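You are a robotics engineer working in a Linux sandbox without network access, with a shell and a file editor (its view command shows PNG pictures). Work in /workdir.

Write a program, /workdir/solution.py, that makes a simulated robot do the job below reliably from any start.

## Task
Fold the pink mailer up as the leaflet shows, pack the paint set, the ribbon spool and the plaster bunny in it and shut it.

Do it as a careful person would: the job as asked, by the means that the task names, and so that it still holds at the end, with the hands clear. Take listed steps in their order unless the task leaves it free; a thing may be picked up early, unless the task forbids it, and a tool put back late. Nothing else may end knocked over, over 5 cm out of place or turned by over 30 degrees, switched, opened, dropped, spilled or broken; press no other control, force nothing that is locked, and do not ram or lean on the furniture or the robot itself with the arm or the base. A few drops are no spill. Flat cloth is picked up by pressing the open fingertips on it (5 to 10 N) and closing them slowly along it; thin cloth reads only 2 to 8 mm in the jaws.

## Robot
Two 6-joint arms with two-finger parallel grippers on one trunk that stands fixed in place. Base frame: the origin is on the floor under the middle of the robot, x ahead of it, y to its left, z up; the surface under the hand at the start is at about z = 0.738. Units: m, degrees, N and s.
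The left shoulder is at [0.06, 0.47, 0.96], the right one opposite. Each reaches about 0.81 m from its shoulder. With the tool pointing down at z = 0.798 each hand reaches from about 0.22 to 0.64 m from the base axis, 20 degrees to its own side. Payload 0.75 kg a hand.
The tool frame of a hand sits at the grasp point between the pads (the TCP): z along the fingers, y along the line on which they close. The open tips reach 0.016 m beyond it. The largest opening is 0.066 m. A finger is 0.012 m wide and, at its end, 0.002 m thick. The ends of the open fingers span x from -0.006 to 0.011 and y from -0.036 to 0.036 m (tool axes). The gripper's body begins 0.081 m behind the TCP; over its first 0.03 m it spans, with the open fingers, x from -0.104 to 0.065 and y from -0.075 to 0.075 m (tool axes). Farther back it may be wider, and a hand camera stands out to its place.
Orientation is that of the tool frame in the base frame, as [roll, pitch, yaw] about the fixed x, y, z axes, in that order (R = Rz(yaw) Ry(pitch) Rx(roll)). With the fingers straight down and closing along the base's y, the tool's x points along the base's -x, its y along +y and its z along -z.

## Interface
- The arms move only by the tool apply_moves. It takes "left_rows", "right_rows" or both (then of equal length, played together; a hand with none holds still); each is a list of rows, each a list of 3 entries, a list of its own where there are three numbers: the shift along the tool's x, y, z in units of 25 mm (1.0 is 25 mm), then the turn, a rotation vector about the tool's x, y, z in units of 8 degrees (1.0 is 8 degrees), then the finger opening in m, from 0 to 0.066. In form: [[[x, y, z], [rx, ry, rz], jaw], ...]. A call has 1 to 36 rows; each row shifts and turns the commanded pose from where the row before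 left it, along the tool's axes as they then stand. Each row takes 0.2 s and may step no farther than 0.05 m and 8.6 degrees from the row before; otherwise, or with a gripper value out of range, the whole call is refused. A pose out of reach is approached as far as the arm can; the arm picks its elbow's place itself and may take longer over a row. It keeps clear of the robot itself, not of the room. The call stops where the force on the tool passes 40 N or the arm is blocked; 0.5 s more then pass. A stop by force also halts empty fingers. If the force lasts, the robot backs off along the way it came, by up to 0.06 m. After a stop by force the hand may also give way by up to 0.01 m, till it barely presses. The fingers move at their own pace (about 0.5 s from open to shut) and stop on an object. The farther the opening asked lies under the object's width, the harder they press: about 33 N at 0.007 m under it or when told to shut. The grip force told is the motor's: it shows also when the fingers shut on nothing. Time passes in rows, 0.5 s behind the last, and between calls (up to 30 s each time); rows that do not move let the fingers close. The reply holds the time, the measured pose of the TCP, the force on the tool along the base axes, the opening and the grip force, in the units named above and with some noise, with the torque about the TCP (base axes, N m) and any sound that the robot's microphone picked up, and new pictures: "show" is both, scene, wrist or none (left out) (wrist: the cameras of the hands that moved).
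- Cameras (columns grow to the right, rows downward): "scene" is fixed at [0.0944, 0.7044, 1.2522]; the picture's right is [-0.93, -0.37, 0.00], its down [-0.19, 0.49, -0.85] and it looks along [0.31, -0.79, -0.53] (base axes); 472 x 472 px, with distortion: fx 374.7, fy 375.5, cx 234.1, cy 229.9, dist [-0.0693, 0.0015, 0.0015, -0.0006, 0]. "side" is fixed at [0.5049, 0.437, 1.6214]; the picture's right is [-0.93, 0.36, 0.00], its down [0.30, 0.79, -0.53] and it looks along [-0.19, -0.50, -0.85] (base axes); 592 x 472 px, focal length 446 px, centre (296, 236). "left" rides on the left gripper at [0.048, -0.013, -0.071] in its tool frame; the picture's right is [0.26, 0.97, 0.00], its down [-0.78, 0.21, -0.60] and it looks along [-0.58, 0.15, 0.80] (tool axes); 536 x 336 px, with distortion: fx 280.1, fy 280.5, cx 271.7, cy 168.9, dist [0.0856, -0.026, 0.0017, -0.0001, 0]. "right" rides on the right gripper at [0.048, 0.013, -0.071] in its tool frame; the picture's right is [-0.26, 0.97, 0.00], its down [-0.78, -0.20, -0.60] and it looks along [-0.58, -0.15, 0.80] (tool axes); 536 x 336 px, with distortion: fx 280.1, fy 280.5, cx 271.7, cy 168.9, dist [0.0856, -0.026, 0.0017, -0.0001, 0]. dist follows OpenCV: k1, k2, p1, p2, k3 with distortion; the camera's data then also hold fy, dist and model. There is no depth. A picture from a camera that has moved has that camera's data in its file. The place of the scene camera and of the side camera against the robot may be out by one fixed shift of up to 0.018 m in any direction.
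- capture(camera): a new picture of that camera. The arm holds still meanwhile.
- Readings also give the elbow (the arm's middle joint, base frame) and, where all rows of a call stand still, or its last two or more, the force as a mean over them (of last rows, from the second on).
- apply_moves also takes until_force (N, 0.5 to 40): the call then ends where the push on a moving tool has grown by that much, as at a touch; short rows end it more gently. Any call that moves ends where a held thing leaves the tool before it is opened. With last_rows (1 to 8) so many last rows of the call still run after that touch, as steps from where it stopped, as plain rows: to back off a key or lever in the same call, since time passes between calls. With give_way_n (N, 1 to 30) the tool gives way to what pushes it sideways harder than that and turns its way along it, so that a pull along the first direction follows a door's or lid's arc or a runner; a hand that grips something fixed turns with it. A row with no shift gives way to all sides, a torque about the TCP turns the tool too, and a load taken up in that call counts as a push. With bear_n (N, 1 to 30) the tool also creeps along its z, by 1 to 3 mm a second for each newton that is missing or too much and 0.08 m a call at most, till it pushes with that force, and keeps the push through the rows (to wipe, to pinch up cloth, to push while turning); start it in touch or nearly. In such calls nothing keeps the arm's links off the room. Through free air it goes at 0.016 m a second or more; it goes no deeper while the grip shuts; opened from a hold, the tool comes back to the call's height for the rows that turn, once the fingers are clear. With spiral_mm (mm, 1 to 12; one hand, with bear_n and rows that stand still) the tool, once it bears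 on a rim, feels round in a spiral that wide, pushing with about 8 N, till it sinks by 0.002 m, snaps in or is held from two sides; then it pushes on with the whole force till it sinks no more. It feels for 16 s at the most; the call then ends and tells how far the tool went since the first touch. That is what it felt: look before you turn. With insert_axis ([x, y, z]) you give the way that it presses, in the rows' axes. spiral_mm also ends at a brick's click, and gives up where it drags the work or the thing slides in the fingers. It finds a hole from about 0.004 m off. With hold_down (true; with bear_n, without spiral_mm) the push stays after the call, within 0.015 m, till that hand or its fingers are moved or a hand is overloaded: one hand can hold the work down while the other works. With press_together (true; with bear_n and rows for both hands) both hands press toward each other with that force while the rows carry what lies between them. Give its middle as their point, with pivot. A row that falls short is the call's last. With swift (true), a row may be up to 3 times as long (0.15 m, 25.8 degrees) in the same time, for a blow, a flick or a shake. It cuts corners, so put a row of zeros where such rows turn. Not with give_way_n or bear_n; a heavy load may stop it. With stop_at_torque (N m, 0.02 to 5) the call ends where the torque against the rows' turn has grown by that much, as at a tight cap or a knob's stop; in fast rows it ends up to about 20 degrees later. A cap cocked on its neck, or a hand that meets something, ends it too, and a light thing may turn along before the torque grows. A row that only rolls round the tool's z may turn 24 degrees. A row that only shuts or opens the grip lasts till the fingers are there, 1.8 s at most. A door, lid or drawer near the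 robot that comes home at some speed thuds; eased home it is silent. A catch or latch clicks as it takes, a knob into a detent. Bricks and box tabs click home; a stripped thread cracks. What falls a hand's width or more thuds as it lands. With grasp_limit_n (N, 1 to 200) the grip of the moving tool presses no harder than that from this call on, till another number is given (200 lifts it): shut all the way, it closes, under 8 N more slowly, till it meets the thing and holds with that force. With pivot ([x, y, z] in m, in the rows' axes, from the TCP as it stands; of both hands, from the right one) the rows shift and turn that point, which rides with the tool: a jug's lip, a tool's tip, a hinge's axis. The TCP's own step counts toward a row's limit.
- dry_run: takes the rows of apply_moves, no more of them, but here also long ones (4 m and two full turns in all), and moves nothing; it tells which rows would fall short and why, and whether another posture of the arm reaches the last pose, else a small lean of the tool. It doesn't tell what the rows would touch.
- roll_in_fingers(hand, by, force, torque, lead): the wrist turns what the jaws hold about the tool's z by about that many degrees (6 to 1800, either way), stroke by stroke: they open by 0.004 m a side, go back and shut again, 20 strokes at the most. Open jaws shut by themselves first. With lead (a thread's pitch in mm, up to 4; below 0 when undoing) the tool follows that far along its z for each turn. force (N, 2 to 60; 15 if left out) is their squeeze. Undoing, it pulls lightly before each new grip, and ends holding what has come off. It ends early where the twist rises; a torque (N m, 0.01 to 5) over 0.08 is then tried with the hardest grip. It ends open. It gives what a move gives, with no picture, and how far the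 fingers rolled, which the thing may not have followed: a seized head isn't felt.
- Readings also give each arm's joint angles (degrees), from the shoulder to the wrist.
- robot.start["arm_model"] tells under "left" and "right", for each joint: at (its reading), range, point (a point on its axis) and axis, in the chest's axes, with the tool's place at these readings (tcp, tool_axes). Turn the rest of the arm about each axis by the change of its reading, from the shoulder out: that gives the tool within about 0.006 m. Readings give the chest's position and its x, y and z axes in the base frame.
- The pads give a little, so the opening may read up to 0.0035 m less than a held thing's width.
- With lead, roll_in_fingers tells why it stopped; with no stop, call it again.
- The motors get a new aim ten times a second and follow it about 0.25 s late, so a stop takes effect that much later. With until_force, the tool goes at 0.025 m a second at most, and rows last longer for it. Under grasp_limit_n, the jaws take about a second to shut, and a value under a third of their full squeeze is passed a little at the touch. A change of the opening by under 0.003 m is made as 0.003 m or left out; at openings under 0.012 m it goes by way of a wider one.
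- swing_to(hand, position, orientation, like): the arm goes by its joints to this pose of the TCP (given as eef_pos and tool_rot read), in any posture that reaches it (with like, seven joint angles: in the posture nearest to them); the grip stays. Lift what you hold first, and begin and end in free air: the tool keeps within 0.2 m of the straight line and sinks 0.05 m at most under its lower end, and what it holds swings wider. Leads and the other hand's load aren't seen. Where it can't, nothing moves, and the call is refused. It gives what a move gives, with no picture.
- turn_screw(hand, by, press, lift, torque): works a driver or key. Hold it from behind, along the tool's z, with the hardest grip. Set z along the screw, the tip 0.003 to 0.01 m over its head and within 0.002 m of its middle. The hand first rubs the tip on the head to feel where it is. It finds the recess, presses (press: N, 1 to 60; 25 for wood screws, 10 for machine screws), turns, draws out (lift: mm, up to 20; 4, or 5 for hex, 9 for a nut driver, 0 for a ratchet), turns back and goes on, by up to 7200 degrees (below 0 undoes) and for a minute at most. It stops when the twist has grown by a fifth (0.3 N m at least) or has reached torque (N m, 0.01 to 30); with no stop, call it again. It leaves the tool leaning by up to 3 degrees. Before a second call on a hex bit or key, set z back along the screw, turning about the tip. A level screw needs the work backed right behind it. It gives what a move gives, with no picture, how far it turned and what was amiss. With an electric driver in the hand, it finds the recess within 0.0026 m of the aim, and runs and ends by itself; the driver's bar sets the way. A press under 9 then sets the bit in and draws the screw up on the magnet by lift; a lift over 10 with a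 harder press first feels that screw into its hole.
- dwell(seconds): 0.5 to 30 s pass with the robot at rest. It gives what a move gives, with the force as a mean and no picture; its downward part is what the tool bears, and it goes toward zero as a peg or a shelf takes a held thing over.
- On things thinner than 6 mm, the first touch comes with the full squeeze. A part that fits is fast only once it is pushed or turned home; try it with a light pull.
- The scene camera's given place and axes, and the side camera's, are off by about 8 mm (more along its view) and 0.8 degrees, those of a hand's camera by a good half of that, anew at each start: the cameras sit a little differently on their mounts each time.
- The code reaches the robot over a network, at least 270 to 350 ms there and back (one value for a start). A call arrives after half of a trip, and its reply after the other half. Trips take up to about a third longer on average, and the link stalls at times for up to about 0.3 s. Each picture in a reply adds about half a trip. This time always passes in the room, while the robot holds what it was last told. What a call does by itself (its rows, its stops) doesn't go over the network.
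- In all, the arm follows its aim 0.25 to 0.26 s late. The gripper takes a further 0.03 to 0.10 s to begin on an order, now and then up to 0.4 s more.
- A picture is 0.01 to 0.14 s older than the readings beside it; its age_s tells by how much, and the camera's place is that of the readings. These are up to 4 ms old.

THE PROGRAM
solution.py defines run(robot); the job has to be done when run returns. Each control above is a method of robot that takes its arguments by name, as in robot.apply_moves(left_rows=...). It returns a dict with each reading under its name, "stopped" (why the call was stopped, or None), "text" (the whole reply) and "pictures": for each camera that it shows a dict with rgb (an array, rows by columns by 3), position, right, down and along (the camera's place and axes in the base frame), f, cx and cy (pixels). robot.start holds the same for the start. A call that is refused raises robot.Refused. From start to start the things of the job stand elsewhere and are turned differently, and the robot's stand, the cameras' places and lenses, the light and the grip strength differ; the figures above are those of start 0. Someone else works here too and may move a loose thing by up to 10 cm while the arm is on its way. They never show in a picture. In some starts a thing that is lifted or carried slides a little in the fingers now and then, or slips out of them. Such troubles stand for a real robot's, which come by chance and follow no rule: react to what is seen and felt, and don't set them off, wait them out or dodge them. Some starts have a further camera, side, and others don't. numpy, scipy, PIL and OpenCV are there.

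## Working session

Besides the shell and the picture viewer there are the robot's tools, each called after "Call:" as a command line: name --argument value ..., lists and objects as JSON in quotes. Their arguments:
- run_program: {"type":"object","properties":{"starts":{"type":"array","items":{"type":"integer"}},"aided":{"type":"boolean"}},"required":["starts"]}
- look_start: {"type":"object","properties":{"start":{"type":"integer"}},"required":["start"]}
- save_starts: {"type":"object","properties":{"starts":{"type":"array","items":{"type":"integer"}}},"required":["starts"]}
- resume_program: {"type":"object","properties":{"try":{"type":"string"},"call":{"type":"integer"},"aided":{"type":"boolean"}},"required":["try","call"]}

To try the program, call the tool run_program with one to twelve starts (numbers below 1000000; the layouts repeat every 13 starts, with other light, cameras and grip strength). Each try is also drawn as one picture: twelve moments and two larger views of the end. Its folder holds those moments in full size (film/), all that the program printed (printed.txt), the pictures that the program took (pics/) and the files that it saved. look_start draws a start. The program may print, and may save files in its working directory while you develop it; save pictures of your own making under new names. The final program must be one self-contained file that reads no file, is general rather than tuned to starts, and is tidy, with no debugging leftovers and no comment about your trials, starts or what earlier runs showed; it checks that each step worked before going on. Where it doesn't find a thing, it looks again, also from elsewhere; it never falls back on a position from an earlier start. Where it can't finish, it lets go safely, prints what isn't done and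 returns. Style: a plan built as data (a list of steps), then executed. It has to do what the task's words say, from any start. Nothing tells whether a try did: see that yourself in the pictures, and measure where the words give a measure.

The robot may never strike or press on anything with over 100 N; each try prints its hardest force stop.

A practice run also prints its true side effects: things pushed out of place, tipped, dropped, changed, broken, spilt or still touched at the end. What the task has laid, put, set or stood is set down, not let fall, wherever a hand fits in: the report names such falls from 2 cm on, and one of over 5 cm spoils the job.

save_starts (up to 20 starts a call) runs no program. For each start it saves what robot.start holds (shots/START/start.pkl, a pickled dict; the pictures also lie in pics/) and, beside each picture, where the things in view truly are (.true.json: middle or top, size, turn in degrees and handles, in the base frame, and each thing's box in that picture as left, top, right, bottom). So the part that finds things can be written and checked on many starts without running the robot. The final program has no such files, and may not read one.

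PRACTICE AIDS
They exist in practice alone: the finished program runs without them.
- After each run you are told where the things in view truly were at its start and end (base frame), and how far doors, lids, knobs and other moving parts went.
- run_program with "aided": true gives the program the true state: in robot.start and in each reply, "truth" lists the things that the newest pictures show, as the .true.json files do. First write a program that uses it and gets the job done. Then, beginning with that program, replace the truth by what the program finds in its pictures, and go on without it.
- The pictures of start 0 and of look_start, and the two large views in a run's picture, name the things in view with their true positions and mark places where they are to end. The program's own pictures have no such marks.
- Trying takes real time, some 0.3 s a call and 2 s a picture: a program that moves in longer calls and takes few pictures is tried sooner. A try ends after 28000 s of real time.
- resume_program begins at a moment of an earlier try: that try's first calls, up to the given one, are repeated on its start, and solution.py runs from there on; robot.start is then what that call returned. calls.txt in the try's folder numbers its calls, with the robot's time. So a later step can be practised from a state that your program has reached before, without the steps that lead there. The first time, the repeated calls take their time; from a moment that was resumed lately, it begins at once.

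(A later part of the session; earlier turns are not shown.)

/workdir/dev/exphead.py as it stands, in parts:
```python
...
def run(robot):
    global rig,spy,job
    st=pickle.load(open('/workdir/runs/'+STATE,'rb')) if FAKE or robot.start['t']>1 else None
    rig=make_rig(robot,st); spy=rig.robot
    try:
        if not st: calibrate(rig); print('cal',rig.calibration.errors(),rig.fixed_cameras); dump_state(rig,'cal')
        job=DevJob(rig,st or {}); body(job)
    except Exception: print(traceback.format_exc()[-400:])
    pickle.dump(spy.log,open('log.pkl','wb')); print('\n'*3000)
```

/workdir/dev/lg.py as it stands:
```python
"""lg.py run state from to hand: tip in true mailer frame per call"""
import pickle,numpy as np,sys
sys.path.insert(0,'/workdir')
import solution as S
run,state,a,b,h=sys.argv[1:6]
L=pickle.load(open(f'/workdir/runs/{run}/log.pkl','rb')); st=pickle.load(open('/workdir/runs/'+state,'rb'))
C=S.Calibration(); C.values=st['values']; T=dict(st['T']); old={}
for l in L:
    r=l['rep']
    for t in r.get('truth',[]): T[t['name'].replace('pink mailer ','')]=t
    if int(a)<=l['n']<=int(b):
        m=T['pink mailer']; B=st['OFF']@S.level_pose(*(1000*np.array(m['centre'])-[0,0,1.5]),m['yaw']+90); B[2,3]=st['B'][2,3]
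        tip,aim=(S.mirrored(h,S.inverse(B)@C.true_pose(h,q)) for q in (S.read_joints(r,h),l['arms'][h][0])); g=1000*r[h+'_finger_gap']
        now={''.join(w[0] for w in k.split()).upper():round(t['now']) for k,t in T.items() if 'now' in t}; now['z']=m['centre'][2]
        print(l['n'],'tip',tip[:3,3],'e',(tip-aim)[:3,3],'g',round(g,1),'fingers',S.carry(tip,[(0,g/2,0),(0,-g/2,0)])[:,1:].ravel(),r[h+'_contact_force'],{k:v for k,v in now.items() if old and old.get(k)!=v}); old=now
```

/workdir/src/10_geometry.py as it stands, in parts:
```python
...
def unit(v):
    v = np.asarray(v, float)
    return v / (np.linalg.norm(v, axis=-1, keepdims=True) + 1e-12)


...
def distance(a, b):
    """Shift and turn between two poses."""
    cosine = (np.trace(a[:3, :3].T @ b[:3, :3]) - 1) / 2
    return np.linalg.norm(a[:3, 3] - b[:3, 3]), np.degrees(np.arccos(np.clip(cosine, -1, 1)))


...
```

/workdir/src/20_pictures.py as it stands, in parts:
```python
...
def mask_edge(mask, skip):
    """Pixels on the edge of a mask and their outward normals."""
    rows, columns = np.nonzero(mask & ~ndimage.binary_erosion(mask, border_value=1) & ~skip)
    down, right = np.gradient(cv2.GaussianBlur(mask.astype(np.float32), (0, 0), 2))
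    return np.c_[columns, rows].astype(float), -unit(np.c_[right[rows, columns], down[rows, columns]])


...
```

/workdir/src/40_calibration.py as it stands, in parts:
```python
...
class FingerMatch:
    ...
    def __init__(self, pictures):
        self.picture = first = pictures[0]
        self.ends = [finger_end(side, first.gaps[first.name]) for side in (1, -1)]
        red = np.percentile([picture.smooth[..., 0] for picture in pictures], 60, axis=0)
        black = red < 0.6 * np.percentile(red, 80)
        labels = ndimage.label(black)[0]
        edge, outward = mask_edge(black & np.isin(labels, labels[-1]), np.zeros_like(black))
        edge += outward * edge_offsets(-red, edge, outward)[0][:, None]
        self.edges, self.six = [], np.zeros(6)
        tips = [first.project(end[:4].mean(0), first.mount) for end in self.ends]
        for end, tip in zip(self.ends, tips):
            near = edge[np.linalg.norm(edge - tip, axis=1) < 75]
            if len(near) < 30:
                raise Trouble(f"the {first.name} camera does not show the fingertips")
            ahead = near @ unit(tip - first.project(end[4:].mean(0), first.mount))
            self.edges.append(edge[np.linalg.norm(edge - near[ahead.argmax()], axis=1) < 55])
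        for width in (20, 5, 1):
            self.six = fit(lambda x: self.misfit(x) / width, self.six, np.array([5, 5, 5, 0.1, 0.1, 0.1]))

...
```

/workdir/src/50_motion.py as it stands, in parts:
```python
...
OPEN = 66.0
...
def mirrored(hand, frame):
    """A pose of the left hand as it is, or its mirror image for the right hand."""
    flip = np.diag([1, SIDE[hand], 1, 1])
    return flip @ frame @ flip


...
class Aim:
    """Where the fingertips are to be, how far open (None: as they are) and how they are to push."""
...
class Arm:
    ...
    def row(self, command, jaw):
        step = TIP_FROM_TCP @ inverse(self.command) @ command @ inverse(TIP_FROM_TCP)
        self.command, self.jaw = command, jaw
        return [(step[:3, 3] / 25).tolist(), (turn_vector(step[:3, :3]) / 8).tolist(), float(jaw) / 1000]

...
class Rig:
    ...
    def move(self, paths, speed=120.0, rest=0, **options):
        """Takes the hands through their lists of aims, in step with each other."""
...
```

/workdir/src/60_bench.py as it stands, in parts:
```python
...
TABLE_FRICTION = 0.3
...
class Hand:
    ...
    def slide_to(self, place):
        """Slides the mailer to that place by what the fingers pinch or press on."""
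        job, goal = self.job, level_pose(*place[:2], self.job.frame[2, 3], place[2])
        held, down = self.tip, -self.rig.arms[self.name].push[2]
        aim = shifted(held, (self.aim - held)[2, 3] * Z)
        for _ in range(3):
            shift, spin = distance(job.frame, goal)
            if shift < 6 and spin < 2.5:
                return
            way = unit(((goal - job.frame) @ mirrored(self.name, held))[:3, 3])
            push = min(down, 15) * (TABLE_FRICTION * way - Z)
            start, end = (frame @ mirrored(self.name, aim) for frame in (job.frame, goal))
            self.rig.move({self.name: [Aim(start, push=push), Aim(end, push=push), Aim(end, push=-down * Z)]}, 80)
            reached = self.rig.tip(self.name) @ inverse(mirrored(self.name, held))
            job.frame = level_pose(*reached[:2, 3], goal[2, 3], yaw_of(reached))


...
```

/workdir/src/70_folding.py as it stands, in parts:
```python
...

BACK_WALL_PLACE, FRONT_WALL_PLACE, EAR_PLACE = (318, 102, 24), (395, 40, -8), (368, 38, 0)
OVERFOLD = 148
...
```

```bash
cd /workdir && ls runs/053_start3/pics | head -40; cat tmp/mont.py; python3 - <<'E'
import cv2,glob,numpy as np
fs=sorted(glob.glob('runs/053_start3/pics/*right.png'))
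ims=[cv2.imread(f) for f in fs][-7:]
red=np.percentile([cv2.GaussianBlur(i.astype(np.float32),(0,0),.8)[...,2] for i in ims],60,axis=0)
black=red<0.6*np.percentile(red,80)
print(np.percentile(red,80))
a=np.hstack([ims[0],ims[3]]); b=np.hstack([cv2.cvtColor(red.astype(np.uint8),cv2.COLOR_GRAY2BGR),cv2.cvtColor(black.astype(np.uint8)*255,cv2.COLOR_GRAY2BGR)])
cv2.imwrite('tmp/fm.png',np.vstack([a,b]))
E
```

```text
000_left.json
000_left.png
000_right.json
000_right.png
000_scene.json
000_scene.png
000_side.json
000_side.png
004_scene.json
004_scene.png
005_side.json
005_side.png
007_left.json
007_left.png
010_left.json
010_left.png
012_left.json
012_left.png
015_left.json
015_left.png
018_left.json
018_left.png
021_left.json
021_left.png
023_left.json
023_left.png
027_right.json
027_right.png
030_right.json
030_right.png
032_right.json
032_right.png
035_right.json
035_right.png
038_right.json
038_right.png
041_right.json
041_right.png
043_right.json
043_right.png
import sys
from PIL import Image, ImageDraw
def mont(files,out,cols=4,scale=1.0,labels=None):
    ims=[Image.open(f).convert('RGB') if isinstance(f,str) else Image.fromarray(f) for f in files]
    w=int(max(i.width for i in ims)*scale);h=int(max(i.height for i in ims)*scale)
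    rows=(len(ims)+cols-1)//cols
    M=Image.new('RGB',(w*cols,h*rows))
    for k,i in enumerate(ims):
        i=i.resize((int(i.width*scale),int(i.height*scale)),Image.LANCZOS)
        d=ImageDraw.Draw(i); d.text((3,3),labels[k] if labels else (files[k].split('/')[-1] if isinstance(files[k],str) else str(k)),fill=(0,255,0))
        M.paste(i,((k%cols)*w,(k//cols)*h))
    M.save(out)
if __name__=='__main__':
    mont(sys.argv[4:],sys.argv[1],int(sys.argv[2]),float(sys.argv[3]))
218.62401
```

View /workdir/tmp/fm.png

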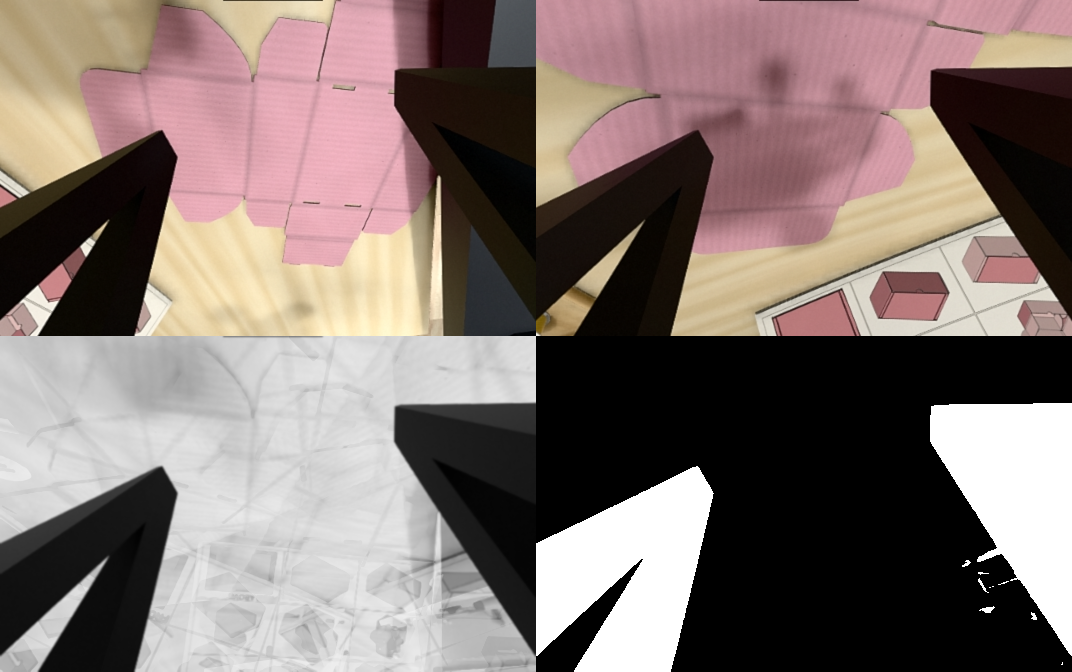

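```bash
cd /workdir && python3 - <<'E'
import re
def sub(f,a,b,n=1):
    s=open(f).read(); assert a in s,(f,a); open(f,'w').write(s.replace(a,b) if n==0 else s.replace(a,b,n))
sub('src/40_calibration.py','''        labels = ndimage.label(black)[0]
        edge, outward = mask_edge(black & np.isin(labels, labels[-1]), np.zeros_like(black))''','''        labels = ndimage.label(black)[0]
        edge, outward = mask_edge(black & (np.bincount(labels.ravel())[labels] > 3000), np.zeros_like(black))''')
sub('src/50_motion.py','float(jaw) / 1000]','float(np.clip(jaw, 0, OPEN)) / 1000]')
sub('src/60_bench.py','''        for _ in range(3):
            shift, spin = distance(job.frame, goal)
            if shift < 6 and spin < 2.5:
                return
            way = unit(((goal - job.frame) @ mirrored(self.name, held))[:3, 3])
            push = min(down, 15) * (TABLE_FRICTION * way - Z)
            start, end = (frame @ mirrored(self.name, aim) for frame in (job.frame, goal))
            self.rig.move({self.name: [Aim(start, push=push), Aim(end, push=push), Aim(end, push=-down * Z)]}, 80)
''','''        for _ in range(3):
            shift, spin = distance(job.frame, goal)
            if shift < 4 and spin < 2:
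                return
            way = unit(((goal - job.frame) @ mirrored(self.name, held))[:3, 3])
            push = min(down, 15) * (TABLE_FRICTION * way - Z)
            start, end = (frame @ mirrored(self.name, aim) for frame in (job.frame, goal))
            self.rig.move({self.name: [Aim(start, push=push), Aim(end, push=push), Aim(end, push=-down * Z)]}, 80)
''')
E
cat > dev/ed.py <<'E'
def sub(f,a,b,n=1):
    s=open(f).read(); assert a in s,(f,a); open(f,'w').write(s.replace(a,b) if n==0 else s.replace(a,b,n))
E
python3 dev/lg.py 053_start6 053_start6/state_back.pkl 92 108 left | cut -c1-200
```

```text
92 tip [ 58.6  42.5 111.4] e [3.1 1.1 0.8] g 1.9 fingers [ 42.5 110.8  42.5 111.9] [6.7, 9.2, 14.3] {}
93 tip [ 53.3  42.6 106.5] e [-2.2  1.2 -4.1] g 1.9 fingers [ 42.6 105.9  42.6 107.1] [4.6, 7.5, 10.5] {'BW': 150, 'LBE': -42, 'RBE': -40, 'LLW': 1, 'L': -98}
94 tip [ 52.8  42.7 106.2] e [-2.7  1.3 -4.4] g 1.9 fingers [ 42.7 105.6  42.7 106.8] [3.8, 8.3, 10.1] {'BW': 151, 'LBE': -44, 'RBE': -42, 'RLW': 1}
95 tip [ 52.5  42.7 105.9] e [-3.   1.3 -4.7] g 1.9 fingers [ 42.7 105.3  42.7 106.4] [5.2, 7.5, 9.4] {'RBE': -43}
96 tip [ 52.4  42.7 105.7] e [-3.1  1.3 -4.8] g 1.9 fingers [ 42.7 105.2  42.7 106.3] [5.5, 7.4, 9.9] {'LBE': -45, 'RBE': -44}
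97 tip [135.8  42.6 117.8] e [-1.9 -0.2 -1.5] g 1.9 fingers [ 42.6 116.9  42.6 118.6] [-7.2, -1.9, 3.0] {'BW': 89, 'LBE': -7, 'RBE': -23, 'L': -58}
98 tip [139.   45.3 115.9] e [ 1.2  2.5 -3.3] g 40.0 fingers [ 45.6  99.   45.  132.9] [-6.3, 1.0, 2.4] {'BW': 81}
99 tip [125.1 116.8  96.9] e [ 2.4 -0.8 -2. ] g 39.7 fingers [116.9  79.2 116.6 114.6] [3.8, 0.4, 2.4] {'BW': 80}
100 tip [125.4 118.1  96.4] e [ 2.7  0.5 -2.5] g 1.9 fingers [118.1  95.6 118.   97.3] [4.1, -0.1, 0.7] {'LLW': 0, 'L': -54}
101 tip [125.4 118.2  96.5] e [ 2.7  0.6 -2.4] g 1.9 fingers [118.2  95.7 118.2  97.4] [3.8, 0.2, 0.2] {'z': 0.748}
102 tip [125.4 118.2  96.5] e [ 2.7  0.6 -2.4] g 1.9 fingers [118.2  95.7 118.2  97.4] [3.9, 1.0, -0.2] {}
103 tip [125.4 118.2  96.5] e [ 2.7  0.6 -2.4] g 1.9 fingers [118.2  95.7 118.2  97.4] [4.1, 0.5, 0.5] {}
104 tip [135.8 117.4  95.3] e [ 0.2  2.7 -3.6] g 1.9 fingers [117.5  94.5 117.4  96.2] [-10.9, 3.8, 7.2] {'BW': 73, 'L': -47}
105 tip [135.  116.6  93.7] e [-0.6  1.9 -5.2] g 40.0 fingers [116.8  75.7 116.4 111.6] [-9.4, 2.1, 5.0] {'L': -51}
106 tip [132.7 162.1  93.1] e [ 0.8  2.6 -4.2] g 40.0 fingers [162.4  75.2 161.8 111. ] [11.7, -1.5, -9.0] {}
107 tip [-97.7 276.6 188. ] e [ 0.1 -0.2  5. ] g 64.0 fingers [296.1 185.4 257.1 190.6] [7.7, -2.3, 1.2] {'RBE': -22}Traceback (most recent call last):
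  File "/workdir/dev/lg.py", line 13, in <module>
    tip,aim=(S.mirrored(h,S.inverse(B)@C.true_pose(h,q)) for q in (S.read_joints(r,h),l['arms'][h][0])); g=1000*r[h+'_finger_gap']
                                                                   ~~~~~~~~~~~~~^^^^^
  File "/workdir/solution.py", line 147, in read_joints
    told = np.delete(np.array(reply[hand + "_joint angles"], float), 2)
                              ~~~~~^^^^^^^^^^^^^^^^^^^^^^^^
KeyError: 'left_joint angles'
```

```bash
cd /workdir && sed -i 's/(395, 40, -8), (368/(402, 36, -8), (368/' src/70_folding.py && sed -i "s/except Exception: print(traceback.format_exc()\[-400:\])/except Exception as e: print('FAIL',repr(e)[:200],'|',' > '.join(f'{f.name}:{f.line[:50]}' for f in traceback.extract_tb(e.__traceback__)[2:5]),'|',spy.n,spy.say())/" dev/exphead.py && sed -i "s/print('calls',S.spy.n-st\['n'\],.*/print('calls',S.spy.n-st['n'], t[t.index('FAIL'):] if 'FAIL' in t else 'ok')/" dev/fake.py && sed -i "s/    if int(a)<=l\['n'\]<=int(b):/    if int(a)<=l['n']<=int(b) and l['call']!='capture':/" dev/lg.py && ./mk 2>/dev/null
```

```text
calls 228 ok
```

Call:
run_program --starts '[0,3,6,11]' --aided true

```text
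start 0: the program ran to its end; ended at 746 s after 356 calls; force stops 0; side effects: none; picture: runs/054_start0/film.png
truly, at the start (base frame, m): pink mailer middle [0.276, -0.006, 0.74], turned -108.0 degrees; paint set middle [0.538, -0.316, 0.754], turned 131.0 degrees; pink mailer inside top [0.28, -0.007, 0.741], turned -108.0 degrees; ribbon spool middle [0.593, -0.273, 0.753], turned 128.0 degrees; plaster bunny middle [0.474, -0.365, 0.773], turned -142.0 degrees; pink mailer left back ear middle [0.399, 0.077, 0.74], turned to 0.0 degrees (shut 90.0, open 0.0); pink mailer back wall middle [0.365, -0.035, 0.74], turned to -0.0 degrees (shut 90.0, open 0.0); pink mailer left outer wall middle [0.315, 0.116, 0.74], turned to -0.0 degrees (shut 90.0, open 0.0); pink mailer left wall top middle [0.326, 0.152, 0.74], turned to 0.0 degrees (shut 90.0, open 0.0); pink mailer left lid wing middle [0.486, 0.04, 0.74], turned to 0.0 degrees (shut 90.0, open 0.0); pink mailer lid middle [0.453, -0.063, 0.74], turned to -0.0 degrees (shut 90.0, open 0.0); pink mailer left inner wall middle [0.338, 0.187, 0.74], turned to 0.0 degrees (shut 90.0, open 0.0); pink mailer left front ear middle [0.224, 0.133, 0.74], turned to -0.0 degrees (shut 90.0, open 0.0); pink mailer front wall middle [0.187, 0.022, 0.74], turned to 0.0 degrees (shut 90.0, open 0.0); packing tray middle [0.534, -0.319, 0.744], turned 128.0 degrees; pink mailer right back ear middle [0.329, -0.145, 0.74], turned to 0.0 degrees (shut 90.0, open 0.0)
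truly, at the end (base frame, m): pink mailer middle [0.398, -0.031, 0.74], turned -87.0 degrees; paint set middle [0.538, -0.316, 0.754], turned 131.0 degrees; pink mailer inside top [0.402, -0.031, 0.741], turned -87.0 degrees; ribbon spool middle [0.593, -0.273, 0.753], turned 128.0 degrees; plaster bunny middle [0.474, -0.365, 0.773], turned -142.0 degrees; pink mailer right wall top middle [0.405, -0.173, 0.793], turned to 32.4 degrees (shut 90.0, open 0.0); pink mailer right inner wall middle [0.403, -0.144, 0.812], turned to 74.2 degrees (shut 90.0, open 0.0); pink mailer left inner wall middle [0.388, 0.164, 0.761], turned to 34.5 degrees (shut 90.0, open 0.0); pink mailer right outer wall middle [0.404, -0.149, 0.765], turned to 45.6 degrees (shut 90.0, open 0.0); pink mailer right front ear middle [0.369, -0.124, 0.774], turned to 86.2 degrees (shut 90.0, open 0.0); packing tray middle [0.534, -0.319, 0.744], turned 128.0 degrees; pink mailer right back ear middle [0.446, -0.121, 0.779], turned to 85.3 degrees (shut 90.0, open 0.0); pink mailer left wall top middle [0.389, 0.134, 0.74], turned to 3.8 degrees (shut 90.0, open 0.0); pink mailer right lid wing middle [0.539, -0.132, 0.82], turned to 1.0 degrees (shut 90.0, open 0.0); pink mailer left outer wall middle [0.391, 0.097, 0.74], turned to 0.1 degrees (shut 90.0, open 0.0); pink mailer left front ear middle [0.36, 0.058, 0.774], turned to 88.5 degrees (shut 90.0, open 0.0)
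truly, parts that move: pink mailer left back ear turns from 90 (shut) to 0 (open) degrees: 0 at the start, -48.1 to 150 on the way, 87.2 at the end; pink mailer back wall turns from 90 (shut) to 0 (open) degrees: -0 at the start, -0.7 to 152.1 on the way, 72.1 at the end; pink mailer left outer wall turns from 90 (shut) to 0 (open) degrees: -0 at the start, -0 to 1.7 on the way, 0.1 at the end; pink mailer left wall top turns from 90 (shut) to 0 (open) degrees: 0 at the start, 0 to 3.8 on the way, 3.8 at the end; pink mailer left lid wing turns from 90 (shut) to 0 (open) degrees: 0 at the start, 0 to 1.4 on the way, 0.6 at the end; pink mailer lid turns from 90 (shut) to 0 (open) degrees: -0 at the start, -98 to 0.2 on the way, -57.4 at the end; pink mailer left inner wall turns from 90 (shut) to 0 (open) degrees: 0 at the start, 0 to 49.1 on the way, 34.5 at the end; pink mailer left front ear turns from 90 (shut) to 0 (open) degrees: -0 at the start, -48.8 to 152 on the way, 88.5 at the end

start 3: the program ran to its end; ended at 77 s after 35 calls; force stops 0; side effects: none; picture: runs/054_start3/film.png
truly, at the start (base frame, m): pink mailer middle [0.274, -0.003, 0.746], turned -116.0 degrees; paint set middle [0.438, -0.365, 0.761], turned 91.0 degrees; pink mailer inside top [0.278, -0.005, 0.748], turned -116.0 degrees; ribbon spool middle [0.508, -0.368, 0.76], turned 88.0 degrees; plaster bunny middle [0.358, -0.361, 0.779], turned 178.0 degrees; pink mailer back wall middle [0.358, -0.045, 0.746], turned to -0.0 degrees (shut 90.0, open 0.0); pink mailer left back ear middle [0.408, 0.06, 0.746], turned to 0.0 degrees (shut 90.0, open 0.0); pink mailer left outer wall middle [0.331, 0.112, 0.746], turned to -0.0 degrees (shut 90.0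, open 0.0); pink mailer lid middle [0.44, -0.085, 0.746], turned to -0.0 degrees (shut 90.0, open 0.0); pink mailer left lid wing middle [0.488, 0.011, 0.746], turned to 0.0 degrees (shut 90.0, open 0.0); pink mailer left wall top middle [0.348, 0.146, 0.746], turned to 0.0 degrees (shut 90.0, open 0.0); pink mailer right back ear middle [0.305, -0.148, 0.746], turned to 0.0 degrees (shut 90.0, open 0.0); pink mailer front wall middle [0.191, 0.038, 0.746], turned to 0.0 degrees (shut 90.0, open 0.0); pink mailer left inner wall middle [0.364, 0.179, 0.746], turned to 0.0 degrees (shut 90.0, open 0.0); pink mailer left front ear middle [0.243, 0.142, 0.746], turned to -0.0 degrees (shut 90.0, open 0.0); pink mailer right outer wall middle [0.217, -0.118, 0.746], turned to -0.0 degrees (shut 90.0, open 0.0)
truly, at the end (base frame, m): pink mailer middle [0.274, -0.003, 0.746], turned -116.0 degrees; paint set middle [0.438, -0.365, 0.761], turned 91.0 degrees; pink mailer inside top [0.278, -0.005, 0.748], turned -116.0 degrees; ribbon spool middle [0.508, -0.368, 0.76], turned 88.0 degrees; plaster bunny middle [0.358, -0.361, 0.779], turned 178.0 degrees; packing tray middle [0.433, -0.365, 0.751], turned 88.0 degrees; pink mailer left inner wall middle [0.364, 0.179, 0.746], turned to 0.0 degrees (shut 90.0, open 0.0); pink mailer right lid wing middle [0.393, -0.182, 0.746], turned to 0.0 degrees (shut 90.0, open 0.0); pink mailer left wall top middle [0.348, 0.146, 0.746], turned to 0.0 degrees (shut 90.0, open 0.0); pink mailer right back ear middle [0.305, -0.148, 0.746], turned to 0.0 degrees (shut 90.0, open 0.0); pink mailer left front ear middle [0.243, 0.142, 0.746], turned to -0.0 degrees (shut 90.0, open 0.0); pink mailer left outer wall middle [0.331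, 0.112, 0.746], turned to -0.0 degrees (shut 90.0, open 0.0); pink mailer right inner wall middle [0.184, -0.185, 0.746], turned to 0.0 degrees (shut 90.0, open 0.0); pink mailer right wall top middle [0.2, -0.152, 0.746], turned to 0.0 degrees (shut 90.0, open 0.0); pink mailer right outer wall middle [0.217, -0.118, 0.746], turned to -0.0 degrees (shut 90.0, open 0.0); pink mailer lid middle [0.44, -0.085, 0.746], turned to -0.0 degrees (shut 90.0, open 0.0)
truly, parts that move: pink mailer back wall turns from 90 (shut) to 0 (open) degrees: -0 at the start, -0 to -0 on the way, -0 at the end; pink mailer left back ear turns from 90 (shut) to 0 (open) degrees: 0 at the start, 0 to 0 on the way, 0 at the end; pink mailer left outer wall turns from 90 (shut) to 0 (open) degrees: -0 at the start, -0 to -0 on the way, -0 at the end; pink mailer lid turns from 90 (shut) to 0 (open) degrees: -0 at the start, -0 to -0 on the way, -0 at the end; pink mailer left lid wing turns from 90 (shut) to 0 (open) degrees: 0 at the start, 0 to 0 on the way, 0 at the end; pink mailer left wall top turns from 90 (shut) to 0 (open) degrees: 0 at the start, 0 to 0 on the way, 0 at the end; pink mailer right back ear turns from 90 (shut) to 0 (open) degrees: 0 at the start, 0 to 0 on the way, 0 at the end; pink mailer front wall turns from 90 (shut) to 0 (open) degrees: 0 at the start, 0 to 0 on the way, 0 at the end

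start 6: the program ran to its end; ended at 284 s after 143 calls; force stops 0; side effects: kit box is still touched; kit box left front ear is still touched; picture: runs/054_start6/film.png
truly, at the start (base frame, m): pink mailer middle [0.3, 0.119, 0.747], turned -64.0 degrees; paint set middle [0.623, -0.117, 0.762], turned -123.0 degrees; pink mailer inside top [0.304, 0.121, 0.749], turned -64.0 degrees; ribbon spool middle [0.567, -0.076, 0.761], turned -126.0 degrees; plaster bunny middle [0.688, -0.164, 0.781], turned -36.0 degrees; pink mailer right front ear middle [0.268, -0.026, 0.747], turned to -0.0 degrees (shut 90.0, open 0.0); pink mailer right wall top middle [0.373, -0.03, 0.747], turned to 0.0 degrees (shut 90.0, open 0.0); pink mailer right inner wall middle [0.389, -0.064, 0.747], turned to 0.0 degrees (shut 90.0, open 0.0); pink mailer right outer wall middle [0.356, 0.004, 0.747], turned to -0.0 degrees (shut 90.0, open 0.0); pink mailer front wall middle [0.216, 0.078, 0.747], turned to 0.0 degrees (shut 90.0, open 0.0); pink mailer left outer wall middle [0.244, 0.234, 0.747], turned to -0.0 degrees (shut 90.0, open 0.0); pink mailer back wall middle [0.384, 0.16, 0.747], turned to -0.0 degrees (shut 90.0, open 0.0); pink mailer left wall top middle [0.227, 0.268, 0.747], turned to 0.0 degrees (shut 90.0, open 0.0); pink mailer left back ear middle [0.332, 0.264, 0.747], turned to 0.0 degrees (shut 90.0, open 0.0); pink mailer right back ear middle [0.434, 0.055, 0.747], turned to 0.0 degrees (shut 90.0, open 0.0); pink mailer left inner wall middle [0.211, 0.301, 0.747], turned to 0.0 degrees (shut 90.0, open 0.0)
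truly, at the end (base frame, m): pink mailer middle [0.386, 0.04, 0.747], turned -98.0 degrees; paint set middle [0.623, -0.117, 0.762], turned -123.0 degrees; pink mailer inside top [0.39, 0.039, 0.749], turned -98.0 degrees; plaster bunny middle [0.688, -0.164, 0.781], turned -36.0 degrees; pink mailer left front ear middle [0.309, 0.147, 0.773], turned to 79.0 degrees (shut 90.0, open 0.0); pink mailer back wall middle [0.454, 0.03, 0.781], turned to 74.2 degrees (shut 90.0, open 0.0); pink mailer right outer wall middle [0.368, -0.087, 0.748], turned to 0.3 degrees (shut 90.0, open 0.0); pink mailer front wall middle [0.294, 0.053, 0.747], turned to -0.0 degrees (shut 90.0, open 0.0); pink mailer left outer wall middle [0.404, 0.167, 0.748], turned to 0.3 degrees (shut 90.0, open 0.0); pink mailer left wall top middle [0.41, 0.204, 0.748], turned to -0.0 degrees (shut 90.0, open 0.0); pink mailer right wall top middle [0.363, -0.124, 0.748], turned to 0.0 degrees (shut 90.0, open 0.0); pink mailer lid middle [0.515, 0.021, 0.837], turned to -50.2 degrees (shut 90.0, open 0.0); pink mailer right front ear middle [0.278, -0.062, 0.748], turned to 0.3 degrees (shut 90.0, open 0.0); pink mailer right lid wing middle [0.5, -0.085, 0.838], turned to 0.6 degrees (shut 90.0, open 0.0); pink mailer left inner wall middle [0.415, 0.241, 0.748], turned to -0.0 degrees (shut 90.0, open 0.0); pink mailer left back ear middle [0.473, 0.145, 0.778], turned to -7.6 degrees (shut 90.0, open 0.0)
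truly, parts that move: pink mailer right front ear turns from 90 (shut) to 0 (open) degrees: -0 at the start, -0 to 0.3 on the way, 0.3 at the end; pink mailer right wall top turns from 90 (shut) to 0 (open) degrees: 0 at the start, 0 to 0 on the way, 0 at the end; pink mailer right inner wall turns from 90 (shut) to 0 (open) degrees: 0 at the start, 0 to 0 on the way, -0 at the end; pink mailer right outer wall turns from 90 (shut) to 0 (open) degrees: -0 at the start, -0 to 0.3 on the way, 0.3 at the end; pink mailer front wall turns from 90 (shut) to 0 (open) degrees: 0 at the start, 0 to 0.4 on the way, -0 at the end; pink mailer left outer wall turns from 90 (shut) to 0 (open) degrees: -0 at the start, -0 to 0.3 on the way, 0.3 at the end; pink mailer back wall turns from 90 (shut) to 0 (open) degrees: -0 at the start, -0 to 151.1 on the way, 74.2 at the end; pink mailer left wall top turns from 90 (shut) to 0 (open) degrees: 0 at the start, 0 to 0 on the way, -0 at the end

start 11: the program ran to its end; ended at 725 s after 343 calls; force stops 0; side effects: none; picture: runs/054_start11/film.png
truly, at the start (base frame, m): pink mailer middle [0.323, 0.019, 0.735], turned -57.0 degrees; paint set middle [0.435, -0.343, 0.75], turned 61.0 degrees; pink mailer inside top [0.326, 0.021, 0.737], turned -57.0 degrees; ribbon spool middle [0.494, -0.381, 0.749], turned 58.0 degrees; plaster bunny middle [0.368, -0.3, 0.768], turned 148.0 degrees; pink mailer front wall middle [0.245, -0.032, 0.735], turned to 0.0 degrees (shut 90.0, open 0.0); pink mailer left outer wall middle [0.253, 0.126, 0.735], turned to -0.0 degrees (shut 90.0, open 0.0); pink mailer left front ear middle [0.182, 0.066, 0.735], turned to -0.0 degrees (shut 90.0, open 0.0);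 pink mailer back wall middle [0.401, 0.07, 0.735], turned to -0.0 degrees (shut 90.0, open 0.0); packing tray middle [0.431, -0.34, 0.74], turned 58.0 degrees; pink mailer right front ear middle [0.309, -0.129, 0.735], turned to -0.0 degrees (shut 90.0, open 0.0); pink mailer right outer wall middle [0.393, -0.088, 0.735], turned to -0.0 degrees (shut 90.0, open 0.0); pink mailer left wall top middle [0.232, 0.158, 0.735], turned to 0.0 degrees (shut 90.0, open 0.0); pink mailer left back ear middle [0.336, 0.167, 0.735], turned to 0.0 degrees (shut 90.0, open 0.0); pink mailer right back ear middle [0.464, -0.028, 0.735], turned to 0.0 degrees (shut 90.0, open 0.0); pink mailer right wall top middle [0.414, -0.12, 0.735], turned to 0.0 degrees (shut 90.0, open 0.0)
truly, at the end (base frame, m): pink mailer middle [0.378, -0.018, 0.735], turned -99.0 degrees; paint set middle [0.435, -0.343, 0.75], turned 61.0 degrees; pink mailer inside top [0.382, -0.018, 0.737], turned -99.0 degrees; ribbon spool middle [0.494, -0.381, 0.749], turned 58.0 degrees; plaster bunny middle [0.368, -0.3, 0.768], turned 148.0 degrees; packing tray middle [0.431, -0.34, 0.74], turned 58.0 degrees; pink mailer right lid wing middle [0.468, -0.142, 0.834], turned to 0.9 degrees (shut 90.0, open 0.0); pink mailer right wall top middle [0.363, -0.107, 0.804], turned to 93.1 degrees (shut 90.0, open 0.0); pink mailer right outer wall middle [0.363, -0.11, 0.77], turned to 89.6 degrees (shut 90.0, open 0.0); pink mailer right back ear middle [0.396, -0.112, 0.769], turned to 89.5 degrees (shut 90.0, open 0.0); pink mailer right inner wall middle [0.364, -0.103, 0.77], turned to 86.3 degrees (shut 90.0, open 0.0); pink mailer left wall top middle [0.393, 0.071, 0.805], turned to 83.8 degrees (shut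 90.0, open 0.0); pink mailer left outer wall middle [0.393, 0.074, 0.77], turned to 89.6 degrees (shut 90.0, open 0.0); pink mailer left inner wall middle [0.392, 0.067, 0.771], turned to 95.6 degrees (shut 90.0, open 0.0); pink mailer left lid wing middle [0.504, 0.07, 0.834], turned to 0.2 degrees (shut 90.0, open 0.0); pink mailer left back ear middle [0.426, 0.066, 0.769], turned to 89.5 degrees (shut 90.0, open 0.0)
truly, parts that move: pink mailer front wall turns from 90 (shut) to 0 (open) degrees: 0 at the start, 0 to 147 on the way, 89.2 at the end; pink mailer left outer wall turns from 90 (shut) to 0 (open) degrees: -0 at the start, -4.3 to 90.5 on the way, 89.6 at the end; pink mailer left front ear turns from 90 (shut) to 0 (open) degrees: -0 at the start, -48.8 to 149.4 on the way, 89.9 at the end; pink mailer back wall turns from 90 (shut) to 0 (open) degrees: -0 at the start, -0 to 153.6 on the way, 88.8 at the end; pink mailer right front ear turns from 90 (shut) to 0 (open) degrees: -0 at the start, -27.9 to 147.3 on the way, 89.5 at the end; pink mailer right outer wall turns from 90 (shut) to 0 (open) degrees: -0 at the start, -5.9 to 90.4 on the way, 89.6 at the end; pink mailer left wall top turns from 90 (shut) to 0 (open) degrees: 0 at the start, 0 to 84.9 on the way, 83.8 at the end; pink mailer left back ear turns from 90 (shut) to 0 (open) degrees: 0 at the start, -52 to 149.4 on the way, 89.5 at the end
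```

```bash
cd /workdir && ./outs "" 330
```

```text
## 054_start0
cal [0.1 0.2 0.3 0.3 0.4 0.3 0.2 0.3 0.3 0.2 0.4 0.4 0.3 0.3 0.2 0.3] ['scene', 'side']
== state cal at call 35
== state back at call 105
==   @394,40,-9 BW77 LBE-10 LLW1 L-50 RBE-25 RFE1 RLW1
  locate off [4.7 1.2]
== state front at call 160
==   @394,40,-9 BW78 FW88 LBE-10 LFE-11 LLW1 L-51 RBE-24 RFE-16 RLW1
== state ears at call 230
==   @361,44,2 BW80 FW88 LBE87 LFE88 LLW1 LOW1 L-55 RBE85 RFE86 RLW1
== state rright at call 251
==   @383,40,0 t2 BW75 FW88 LBE87 LFE88 LLW1 LOW2 L-56 RBE84 RFE86 RIW38 RLW1 ROW32 RWT6
  locate off [32.4 18. ]
== state right at call 287
==   @411,56,-18 BW80 FW87 LBE87 LFE88 LLW1 L-57 RBE85 RFE86 RIW74 RLW1 ROW52 RWT32
  locate off [4.5 0.1]
   ! 307 stopped in row 7 (left hand): the held thing left the tool; the commanded pose is now the measured one
== state rleft at call 313
==   @397,-37,-2 BW74 FW86 LBE87 LFE88 LIW35 LLW1 LWT4 L-57 RBE85 RFE86 RIW74 RLW1 ROW46 RWT32
  locate off [7.2 1. ]
  locate off [4. 2.]
== state left at call 351
==   @398,-31,3 BW72 FW88 LBE87 LFE88 LIW34 LLW1 LWT4 L-57 RBE85 RFE86 RIW74 RLW1 ROW46 RWT32
== state walls at call 356
==   @398,-31,3 BW72 FW88 LBE87 LFE88 LIW34 LLW1 LWT4 L-57 RBE85 RFE86 RIW74 RLW1 ROW46 RWT32
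## 054_start11
cal [0.2 0.1 0.4 0.3 0.3 0.4 0.2 0.3 0.2 0.3 0.3 0.4 0.4 0.3 0.2 0.3] ['scene', 'side']
== state cal at call 35
== state back at call 105
==   @401,42,-9 BW77 LBE-14 L-52 RBE-27 RLW1
  locate off [5.5 0.9]
== state front at call 159
==   @401,43,-10 BW78 FW87 LBE-14 LFE-11 L-53 RBE-26 RFE-13 RLW1
== state ears at call 229
==   @369,43,2 BW81 FW88 LBE87 LFE87 L-56 RBE84 RFE86 RLW1
== state rright at call 248
==   @391,38,0 t2 BW76 FW88 LBE87 LFE87 LOW2 L-57 RBE84 RFE86 RIW33 RLW1 ROW32 RWT12
  locate off [6.7 0. ]
   ! 276 heard: click, click
  locate off [8. 2.]
== state right at call 283
==   @386,32,2 BW88 FW88 LBE87 LFE87 LOW1 L-57 RBE90 RFE90 RIW86 RLW1 ROW90 RWT93
== state rleft at call 310
==   @392,-33,0 t1 BW88 FW88 LBE87 LFE87 LIW37 LOW34 LWT8 L-57 RBE90 RFE90 RIW86 RLW1 ROW90 RWT93
  locate off [6.1 1. ]
   ! 330 heard: click, click
  locate off [20.6  9. ]
== state left at call 338
==   @378,-18,-9 BW89 FW89 LBE90 LFE90 LIW96 LOW90 LWT84 L-58 RBE90 RFE90 RIW86 RLW1 ROW90 RWT93
== state walls at call 343
==   @378,-18,-9 BW89 FW89 LBE90 LFE90 LIW96 LOW90 LWT84 L-58 RBE90 RFE90 RIW86 RLW1 ROW90 RWT93
## 054_start3
cal [0.1 0.1 0.2 0.2 0.3 0.3 0.4 0.2 0.3 0.3 0.4 0.4 0.3 0.3 0.5 0.4] ['scene', 'side']
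== state cal at call 35
FAIL Trouble('the right hand finds no clear way') | raise_back_wall:right.hold_down((88, 70), (-80, 40, 100)) > hold_down:self.travel(shifted(tip, 18 * Z), jaw) > travel:self.rig.travel(self.name, self.in_room(goal).pose | 35 @274,-3,-26
## 054_start6
cal [0.1 0.2 0.4 0.4 0.4 0.3 0.3 0.3 0.3 0.3 0.3 0.2 0.3 0.3 0.3 0.3] ['scene', 'side']
== state cal at call 35
== state back at call 108
==   @386,39,-8 BW72 LBE-8 LLW1 L-50 RBE-20 RLW1
  locate off [9.  0.3]
FAIL Trouble('an arm cannot follow its path') | raise_front_wall:left.follow(ear_grasp("front", 0, 90)) > follow:_follow(s,*a,**k); import sys > follow:self.rig.move(paths, speed, rest, **options) | 143 @386,40,-8 BW74 LFE79 RBE-19
```

```bash
cd /workdir && python3 dev/lg.py 054_start0 054_start0/state_rright.pkl 252 266 right | cut -c1-220; python3 dev/lg.py 054_start0 054_start0/state_right.pkl 298 313 left | cut -c1-220; echo; python3 dev/lg.py 054_start11 054_start11/state_rright.pkl 249 254 right | cut -c1-220
```

```text
252 tip [ 31.9 202.3  60.2] e [2.9 2.3 0.2] g 45.5 fingers [218.5  44.3 186.1  76.2] [2.3, 1.2, 3.3] {}
253 tip [ 30.8 102.7  69.1] e [ 1.8  3.7 -0.9] g 45.5 fingers [118.9  53.1  86.6  85.1] [-6.1, -7.5, 3.4] {'LOW': 1, 'RBE': 91, 'RIW': 46, 'RWT': 10, 'ROW': 90, 'RFE': 90}
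254 tip [29.6 82.9 49.8] e [ 0.6 -9.6 11.8] g 23.5 fingers [94.6 49.5 71.1 50.1] [9.2, 13.6, 0.2] {'BW': 76, 'LOW': 0, 'RBE': 90, 'RIW': 119, 'RWT': 25, 'z': 0.74}
255 tip [29.8 83.4 49.6] e [ 0.8 -9.1 11.6] g 22.6 fingers [94.7 49.3 72.1 49.9] [7.5, 11.9, 1.0] {'RIW': 118, 'RWT': 29}
256 tip [29.9 84.5 49.9] e [-0.1 -9.  11.9] g 21.5 fingers [95.2 49.6 73.7 50.3] [4.0, 7.1, 1.8] {'FW': 87, 'RBE': 89, 'RIW': 117, 'RWT': 31, 'z': 0.741}
257 tip [30.6 84.3 50. ] e [ 2.6 -6.2 12. ] g 20.9 fingers [94.8 49.7 73.9 50.3] [4.8, 6.3, -1.4] {'RWT': 32, 'z': 0.74}
258 tip [30.7 84.9 50. ] e [ 2.7 -3.6 12. ] g 19.7 fingers [94.7 49.8 75.  50.2] [-0.1, -0.4, 0.1] {'BW': 77, 'RWT': 35, 'z': 0.741}
263 tip [31.  89.2 49.8] e [ 4.  -2.3 11.8] g 11.0 fingers [94.7 49.7 83.7 49.9] [2.1, 2.7, -0.2] {'BW': 80, 'RBE': 90, 'RIW': 124, 'RWT': 46, 'z': 0.74}
264 tip [30.  89.2 49.8] e [ 4.  -2.3 11.8] g 9.9 fingers [94.2 49.7 84.3 49.9] [2.0, 1.9, -0.4] {'RWT': 49}
265 tip [30.5 90.3 49.9] e [ 4.5 -1.2 11.9] g 9.0 fingers [94.8 49.8 85.8 49.9] [0.9, 1.0, -0.6] {'BW': 81, 'RWT': 52}
266 tip [30.4 91.1 49.9] e [ 4.4 -1.4 11.9] g 8.4 fingers [95.3 49.8 86.9 49.9] [0.9, 2.1, 0.6] {'RIW': 123, 'RWT': 54, 'z': 0.742}
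299 tip [  0.5 214.4  29.3] e [0.5 1.9 0.3] g 65.8 fingers [247.1  25.6 181.7  33. ] [-6.3, 6.2, 3.1] {}
300 tip [  0.9 212.1   9.7] e [ 0.9 -0.4  1.6] g 65.8 fingers [244.7   5.7 179.4  13.6] [1.7, 0.0, 2.7] {}
301 tip [ -0.  212.    8.6] e [-0.  -0.5  0.6] g 65.8 fingers [244.6   4.6 179.3  12.6] [1.9, -0.7, 3.0] {}
302 tip [  5.9 218.9   8.5] e [-0.1 -0.6  0.5] g 65.8 fingers [251.5   4.5 186.2  12.5] [1.2, -0.5, 3.3] {'FW': 92, 'RIW': 76, 'RWT': 33, 'ROW': 46, 'RFE': 88, 'z': 0.745}
303 tip [  1.5 211.3   6.6] e [-4.5 -3.1 -0.7] g 54.2 fingers [238.2   3.5 184.4   9.7] [-6.1, 5.1, 2.5] {}
304 tip [  0.2 209.3   6.3] e [-3.8 -2.1 -1. ] g 54.5 fingers [236.3   3.2 182.2   9.4] [-5.6, 8.2, 2.3] {'LOW': 1, 'FW': 87, 'RIW': 74, 'RFE': 86, 'z': 0.74}
305 tip [  3.5 206.5  50. ] e [12.8 30.7  7.8] g 16.8 fingers [214.8  50.4 198.1  49.6] [-1.7, 15.8, 23.3] {'LOW': 0, 'LIW': 49, 'RWT': 32}
306 tip [  0.4 213.5  49.7] e [17.  35.3  7.5] g 3.8 fingers [215.4  49.8 211.6  49.6] [-0.7, 17.1, 22.0] {'LIW': 48}
307 tip [-12.2 161.6  41.1] e [-2.8 -0.1 -2.7] g 0.0 fingers [161.6  41.1 161.6  41.1] [5.5, -7.4, -0.3] {'LWT': 4, 'LIW': 35, 'FW': 86}
308 tip [-11.9 161.3  43.2] e [-2.4 -0.5 -0.6] g 0.0 fingers [161.3  43.2 161.3  43.2] [-2.8, 3.7, -2.2] {}
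309 tip [ -7.5 117.7 114.7] e [-0.1 -4.1  6.4] g 0.0 fingers [117.7 114.7 117.7 114.7] [6.5, -6.2, 2.6] {}
310 tip [ -4.5 163.5  97.4] e [ 2.3 -2.7 12.7] g 0.0 fingers [163.5  97.4 163.5  97.4] [8.3, -8.6, -2.3] {}
311 tip [ -4.5 160.9 110. ] e [-0.  -2.6 12.6] g 0.0 fingers [160.9 110.  160.9 110. ] [2.7, -3.3, -3.4] {}
312 tip [ -4.2 161.1 110.5] e [ 0.3 -2.4 13.1] g 29.9 fingers [175.9 108.2 146.3 112.8] [2.5, -3.8, -4.5] {}
313 tip [ -4.6 170.7 158.3] e [ 0.8  0.8 11.4] g 29.9 fingers [185.5 156.2 155.9 160.4] [-1.6, 0.3, -5.1] {'BW': 74}

249 tip [ 31.7 201.3  59.8] e [-0.3  1.3 -0.2] g 45.6 fingers [217.4  43.7 185.2  76. ] [-5.7, -1.9, 3.2] {}
250 tip [ 35.7 101.6  71.9] e [3.7 2.6 1.9] g 45.6 fingers [117.7  55.8  85.4  87.9] [-6.6, -7.9, 3.1] {'RFE': 89, 'ROW': 89, 'RBE': 89, 'RWT': 15, 'RIW': 39}
251 tip [34.5 82.8 46.8] e [-1.1 -8.1  8.8] g 23.0 fingers [94.3 46.6 71.3 47.1] [8.7, 13.7, 0.4] {'RFE': 90, 'ROW': 90, 'RWT': 32, 'RIW': 117, 'z': 0.735}
252 tip [34.6 83.3 46.8] e [-1.  -7.6  8.8] g 22.1 fingers [94.3 46.6 72.2 47.1] [7.7, 11.9, 1.3] {'BW': 77, 'RWT': 34, 'RIW': 116}
253 tip [33.9 85.  46.8] e [-2.1 -7.5  8.8] g 20.7 fingers [95.4 46.5 74.7 47. ] [6.5, 10.2, 1.4] {'FW': 87, 'RWT': 37}
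254 tip [33.9 85.5 46.7] e [-2.1 -7.   8.7] g 19.9 fingers [95.4 46.4 75.5 46.9] [6.7, 10.1, 1.9] {'BW': 78, 'RWT': 38}
```

```bash
cd /workdir && python3 dev/lg.py 054_start0 054_start0/state_right.pkl 288 306 right | cut -c1-160; python3 - <<'E'
import pickle,numpy as np
np.set_printoptions(precision=0,suppress=True,linewidth=200)
for run,ns in(('054_start0',(301,304,305,306,307)),('054_start11',(298,301,302,303))):
  L=pickle.load(open(f'/workdir/runs/{run}/log.pkl','rb'))
  for l in L:
    if l['n'] in ns and l['call']!='capture': print(l['n'],np.array(l['rep']['left_joint angles']),l['arms']['left'][0],np.array(l['rep']['right_joint angles']),l['rep']['left_elbow'],l['rep']['t'])
E
```

```text
288 tip [-62.2  68.8  86.1] e [-0.3 -0.7  1.7] g 29.6 fingers [68.9 85.6 68.7 86.7] [0.7, 1.6, 2.9] {}
289 tip [-62.5  35.9  62. ] e [ -1.9 -11.1  16.5] g 29.9 fingers [36.1 61.2 35.7 62.8] [-3.0, -3.7, 11.6] {'BW': 92, 'RBE': 147, 'RIW': 82, 'ROW': 72, 'RFE': 87
290 tip [-61.   34.3  62.1] e [  2.1 -11.4  16.7] g 2.3 fingers [34.3 62.1 34.3 62.2] [0.2, 0.0, 13.5] {'BW': 81, 'L': -55, 'FW': 88, 'RBE': 86, 'RIW': 76, 'ROW
291 tip [-63.4  34.8  62.2] e [ -0.3 -10.9  16.7] g 2.3 fingers [34.8 62.1 34.8 62.2] [-1.4, 1.7, 15.3] {'FW': 86, 'RIW': 74, 'RWT': 32}
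292 tip [-67.   35.3  61.2] e [ 8.6 -6.6 15.7] g 2.3 fingers [35.3 61.1 35.3 61.3] [4.2, 7.7, 5.5] {'BW': 75, 'L': -57, 'FW': 84, 'RBE': 85, 'ROW': 50}
293 tip [-67.3  35.6  61. ] e [ 7.3 -6.3 15.6] g 2.6 fingers [35.6 60.9 35.6 61.1] [6.1, 6.5, 6.8] {'FW': 83, 'ROW': 49}
294 tip [-67.   35.2  60.9] e [ 6.6 -5.7 15.4] g 2.6 fingers [35.2 60.7 35.2 61. ] [4.8, 6.1, 7.6] {}
299 tip [-67.   35.2  60.7] e [ 6.6 -5.7 15.3] g 2.6 fingers [35.2 60.6 35.2 60.8] [3.9, 5.1, 7.0] {}
300 tip [-67.   35.2  60.7] e [ 6.6 -5.7 15.3] g 2.6 fingers [35.2 60.6 35.2 60.8] [3.5, 4.6, 6.6] {}
301 tip [-67.   35.2  60.7] e [ 6.6 -5.7 15.3] g 2.6 fingers [35.2 60.6 35.2 60.8] [4.9, 5.0, 7.7] {}
302 tip [-52.5  35.3  71.6] e [ 2.7  1.4 -0.4] g 2.6 fingers [35.3 71.8 35.3 71.4] [-6.5, -5.7, 2.7] {'FW': 92, 'RIW': 76, 'RWT': 33, 'ROW': 46, 'RFE': 88, 'z':
303 tip [-52.5  35.2  71.9] e [ 2.7  1.3 -0.1] g 2.3 fingers [35.2 72.1 35.2 71.8] [-6.1, -5.0, 2.1] {}
304 tip [-62.2  35.3  61.2] e [ 7.4 -1.5 15.7] g 2.3 fingers [35.3 61.1 35.3 61.3] [2.3, -2.7, 12.6] {'LOW': 1, 'FW': 87, 'RIW': 74, 'RFE': 86, 'z': 0.74}
305 tip [-63.3  34.3  61. ] e [ 8.7  0.6 15.5] g 2.6 fingers [34.3 60.9 34.2 61.1] [-1.6, -8.6, 14.6] {'LOW': 0, 'LIW': 49, 'RWT': 32}
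306 tip [-62.3  34.9  60.4] e [ 9.6  1.6 14.9] g 2.9 fingers [35.  60.3 34.8 60.5] [-1.8, -9.4, 14.5] {'LIW': 48}
301 [ 38.  34.   0. 101.   7.  42.  29.] [ 38.  34. 101.   7.  42.  29.] [ 47.  26.   0. 112.  59.  23.  89.] [0.2329, 0.337, 1.1741] 633.6
304 [ 39.  35.   0. 100.   6.  42.  30.] [ 38.  35. 100.   7.  42.  30.] [ 47.  26.   0. 113.  59.  24.  90.] [0.232, 0.3322, 1.1719] 638.2
305 [42. 36.  0. 87. -4. 60. 42.] [45. 37. 87. -2. 57. 42.] [ 46.  26.   0. 113.  59.  23.  90.] [0.2281, 0.3209, 1.1678] 642.2
306 [41. 36.  0. 87. -4. 60. 42.] [45. 37. 87. -2. 57. 42.] [ 46.  26.   0. 113.  59.  24.  90.] [0.2299, 0.323, 1.1681] 644.3
307 [ 52.  52.   0.  62. -15.  86.  53.] [ 52.  52.  62. -15.  86.  53.] [ 46.  26.   0. 113.  60.  23.  90.] [0.2281, 0.2561, 1.0991] 646.6
298 [39. 36.  0. 99.  6. 40. 29.] [ 39.  36. 100.   6.  40.  28.] [ 47.  28.   0. 112.  54.  23.  90.] [0.2351, 0.329, 1.167] 634.0
301 [39. 37.  0. 98.  6. 41. 29.] [39. 36. 99.  6. 40. 29.] [ 42.  30.   0. 103.  46.  41. 100.] [0.2361, 0.3281, 1.166] 638.3
302 [39. 37.  0. 98.  6. 41. 29.] [39. 36. 99.  6. 40. 29.] [ 47.  28.   0. 113.  53.  22.  90.] [0.236, 0.3272, 1.1652] 640.1
303 [45. 39.  0. 85. -3. 56. 42.] [46. 39. 85. -2. 56. 42.] [ 47.  28.   0. 113.  52.  22.  90.] [0.225, 0.3041, 1.1571] 643.6
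```

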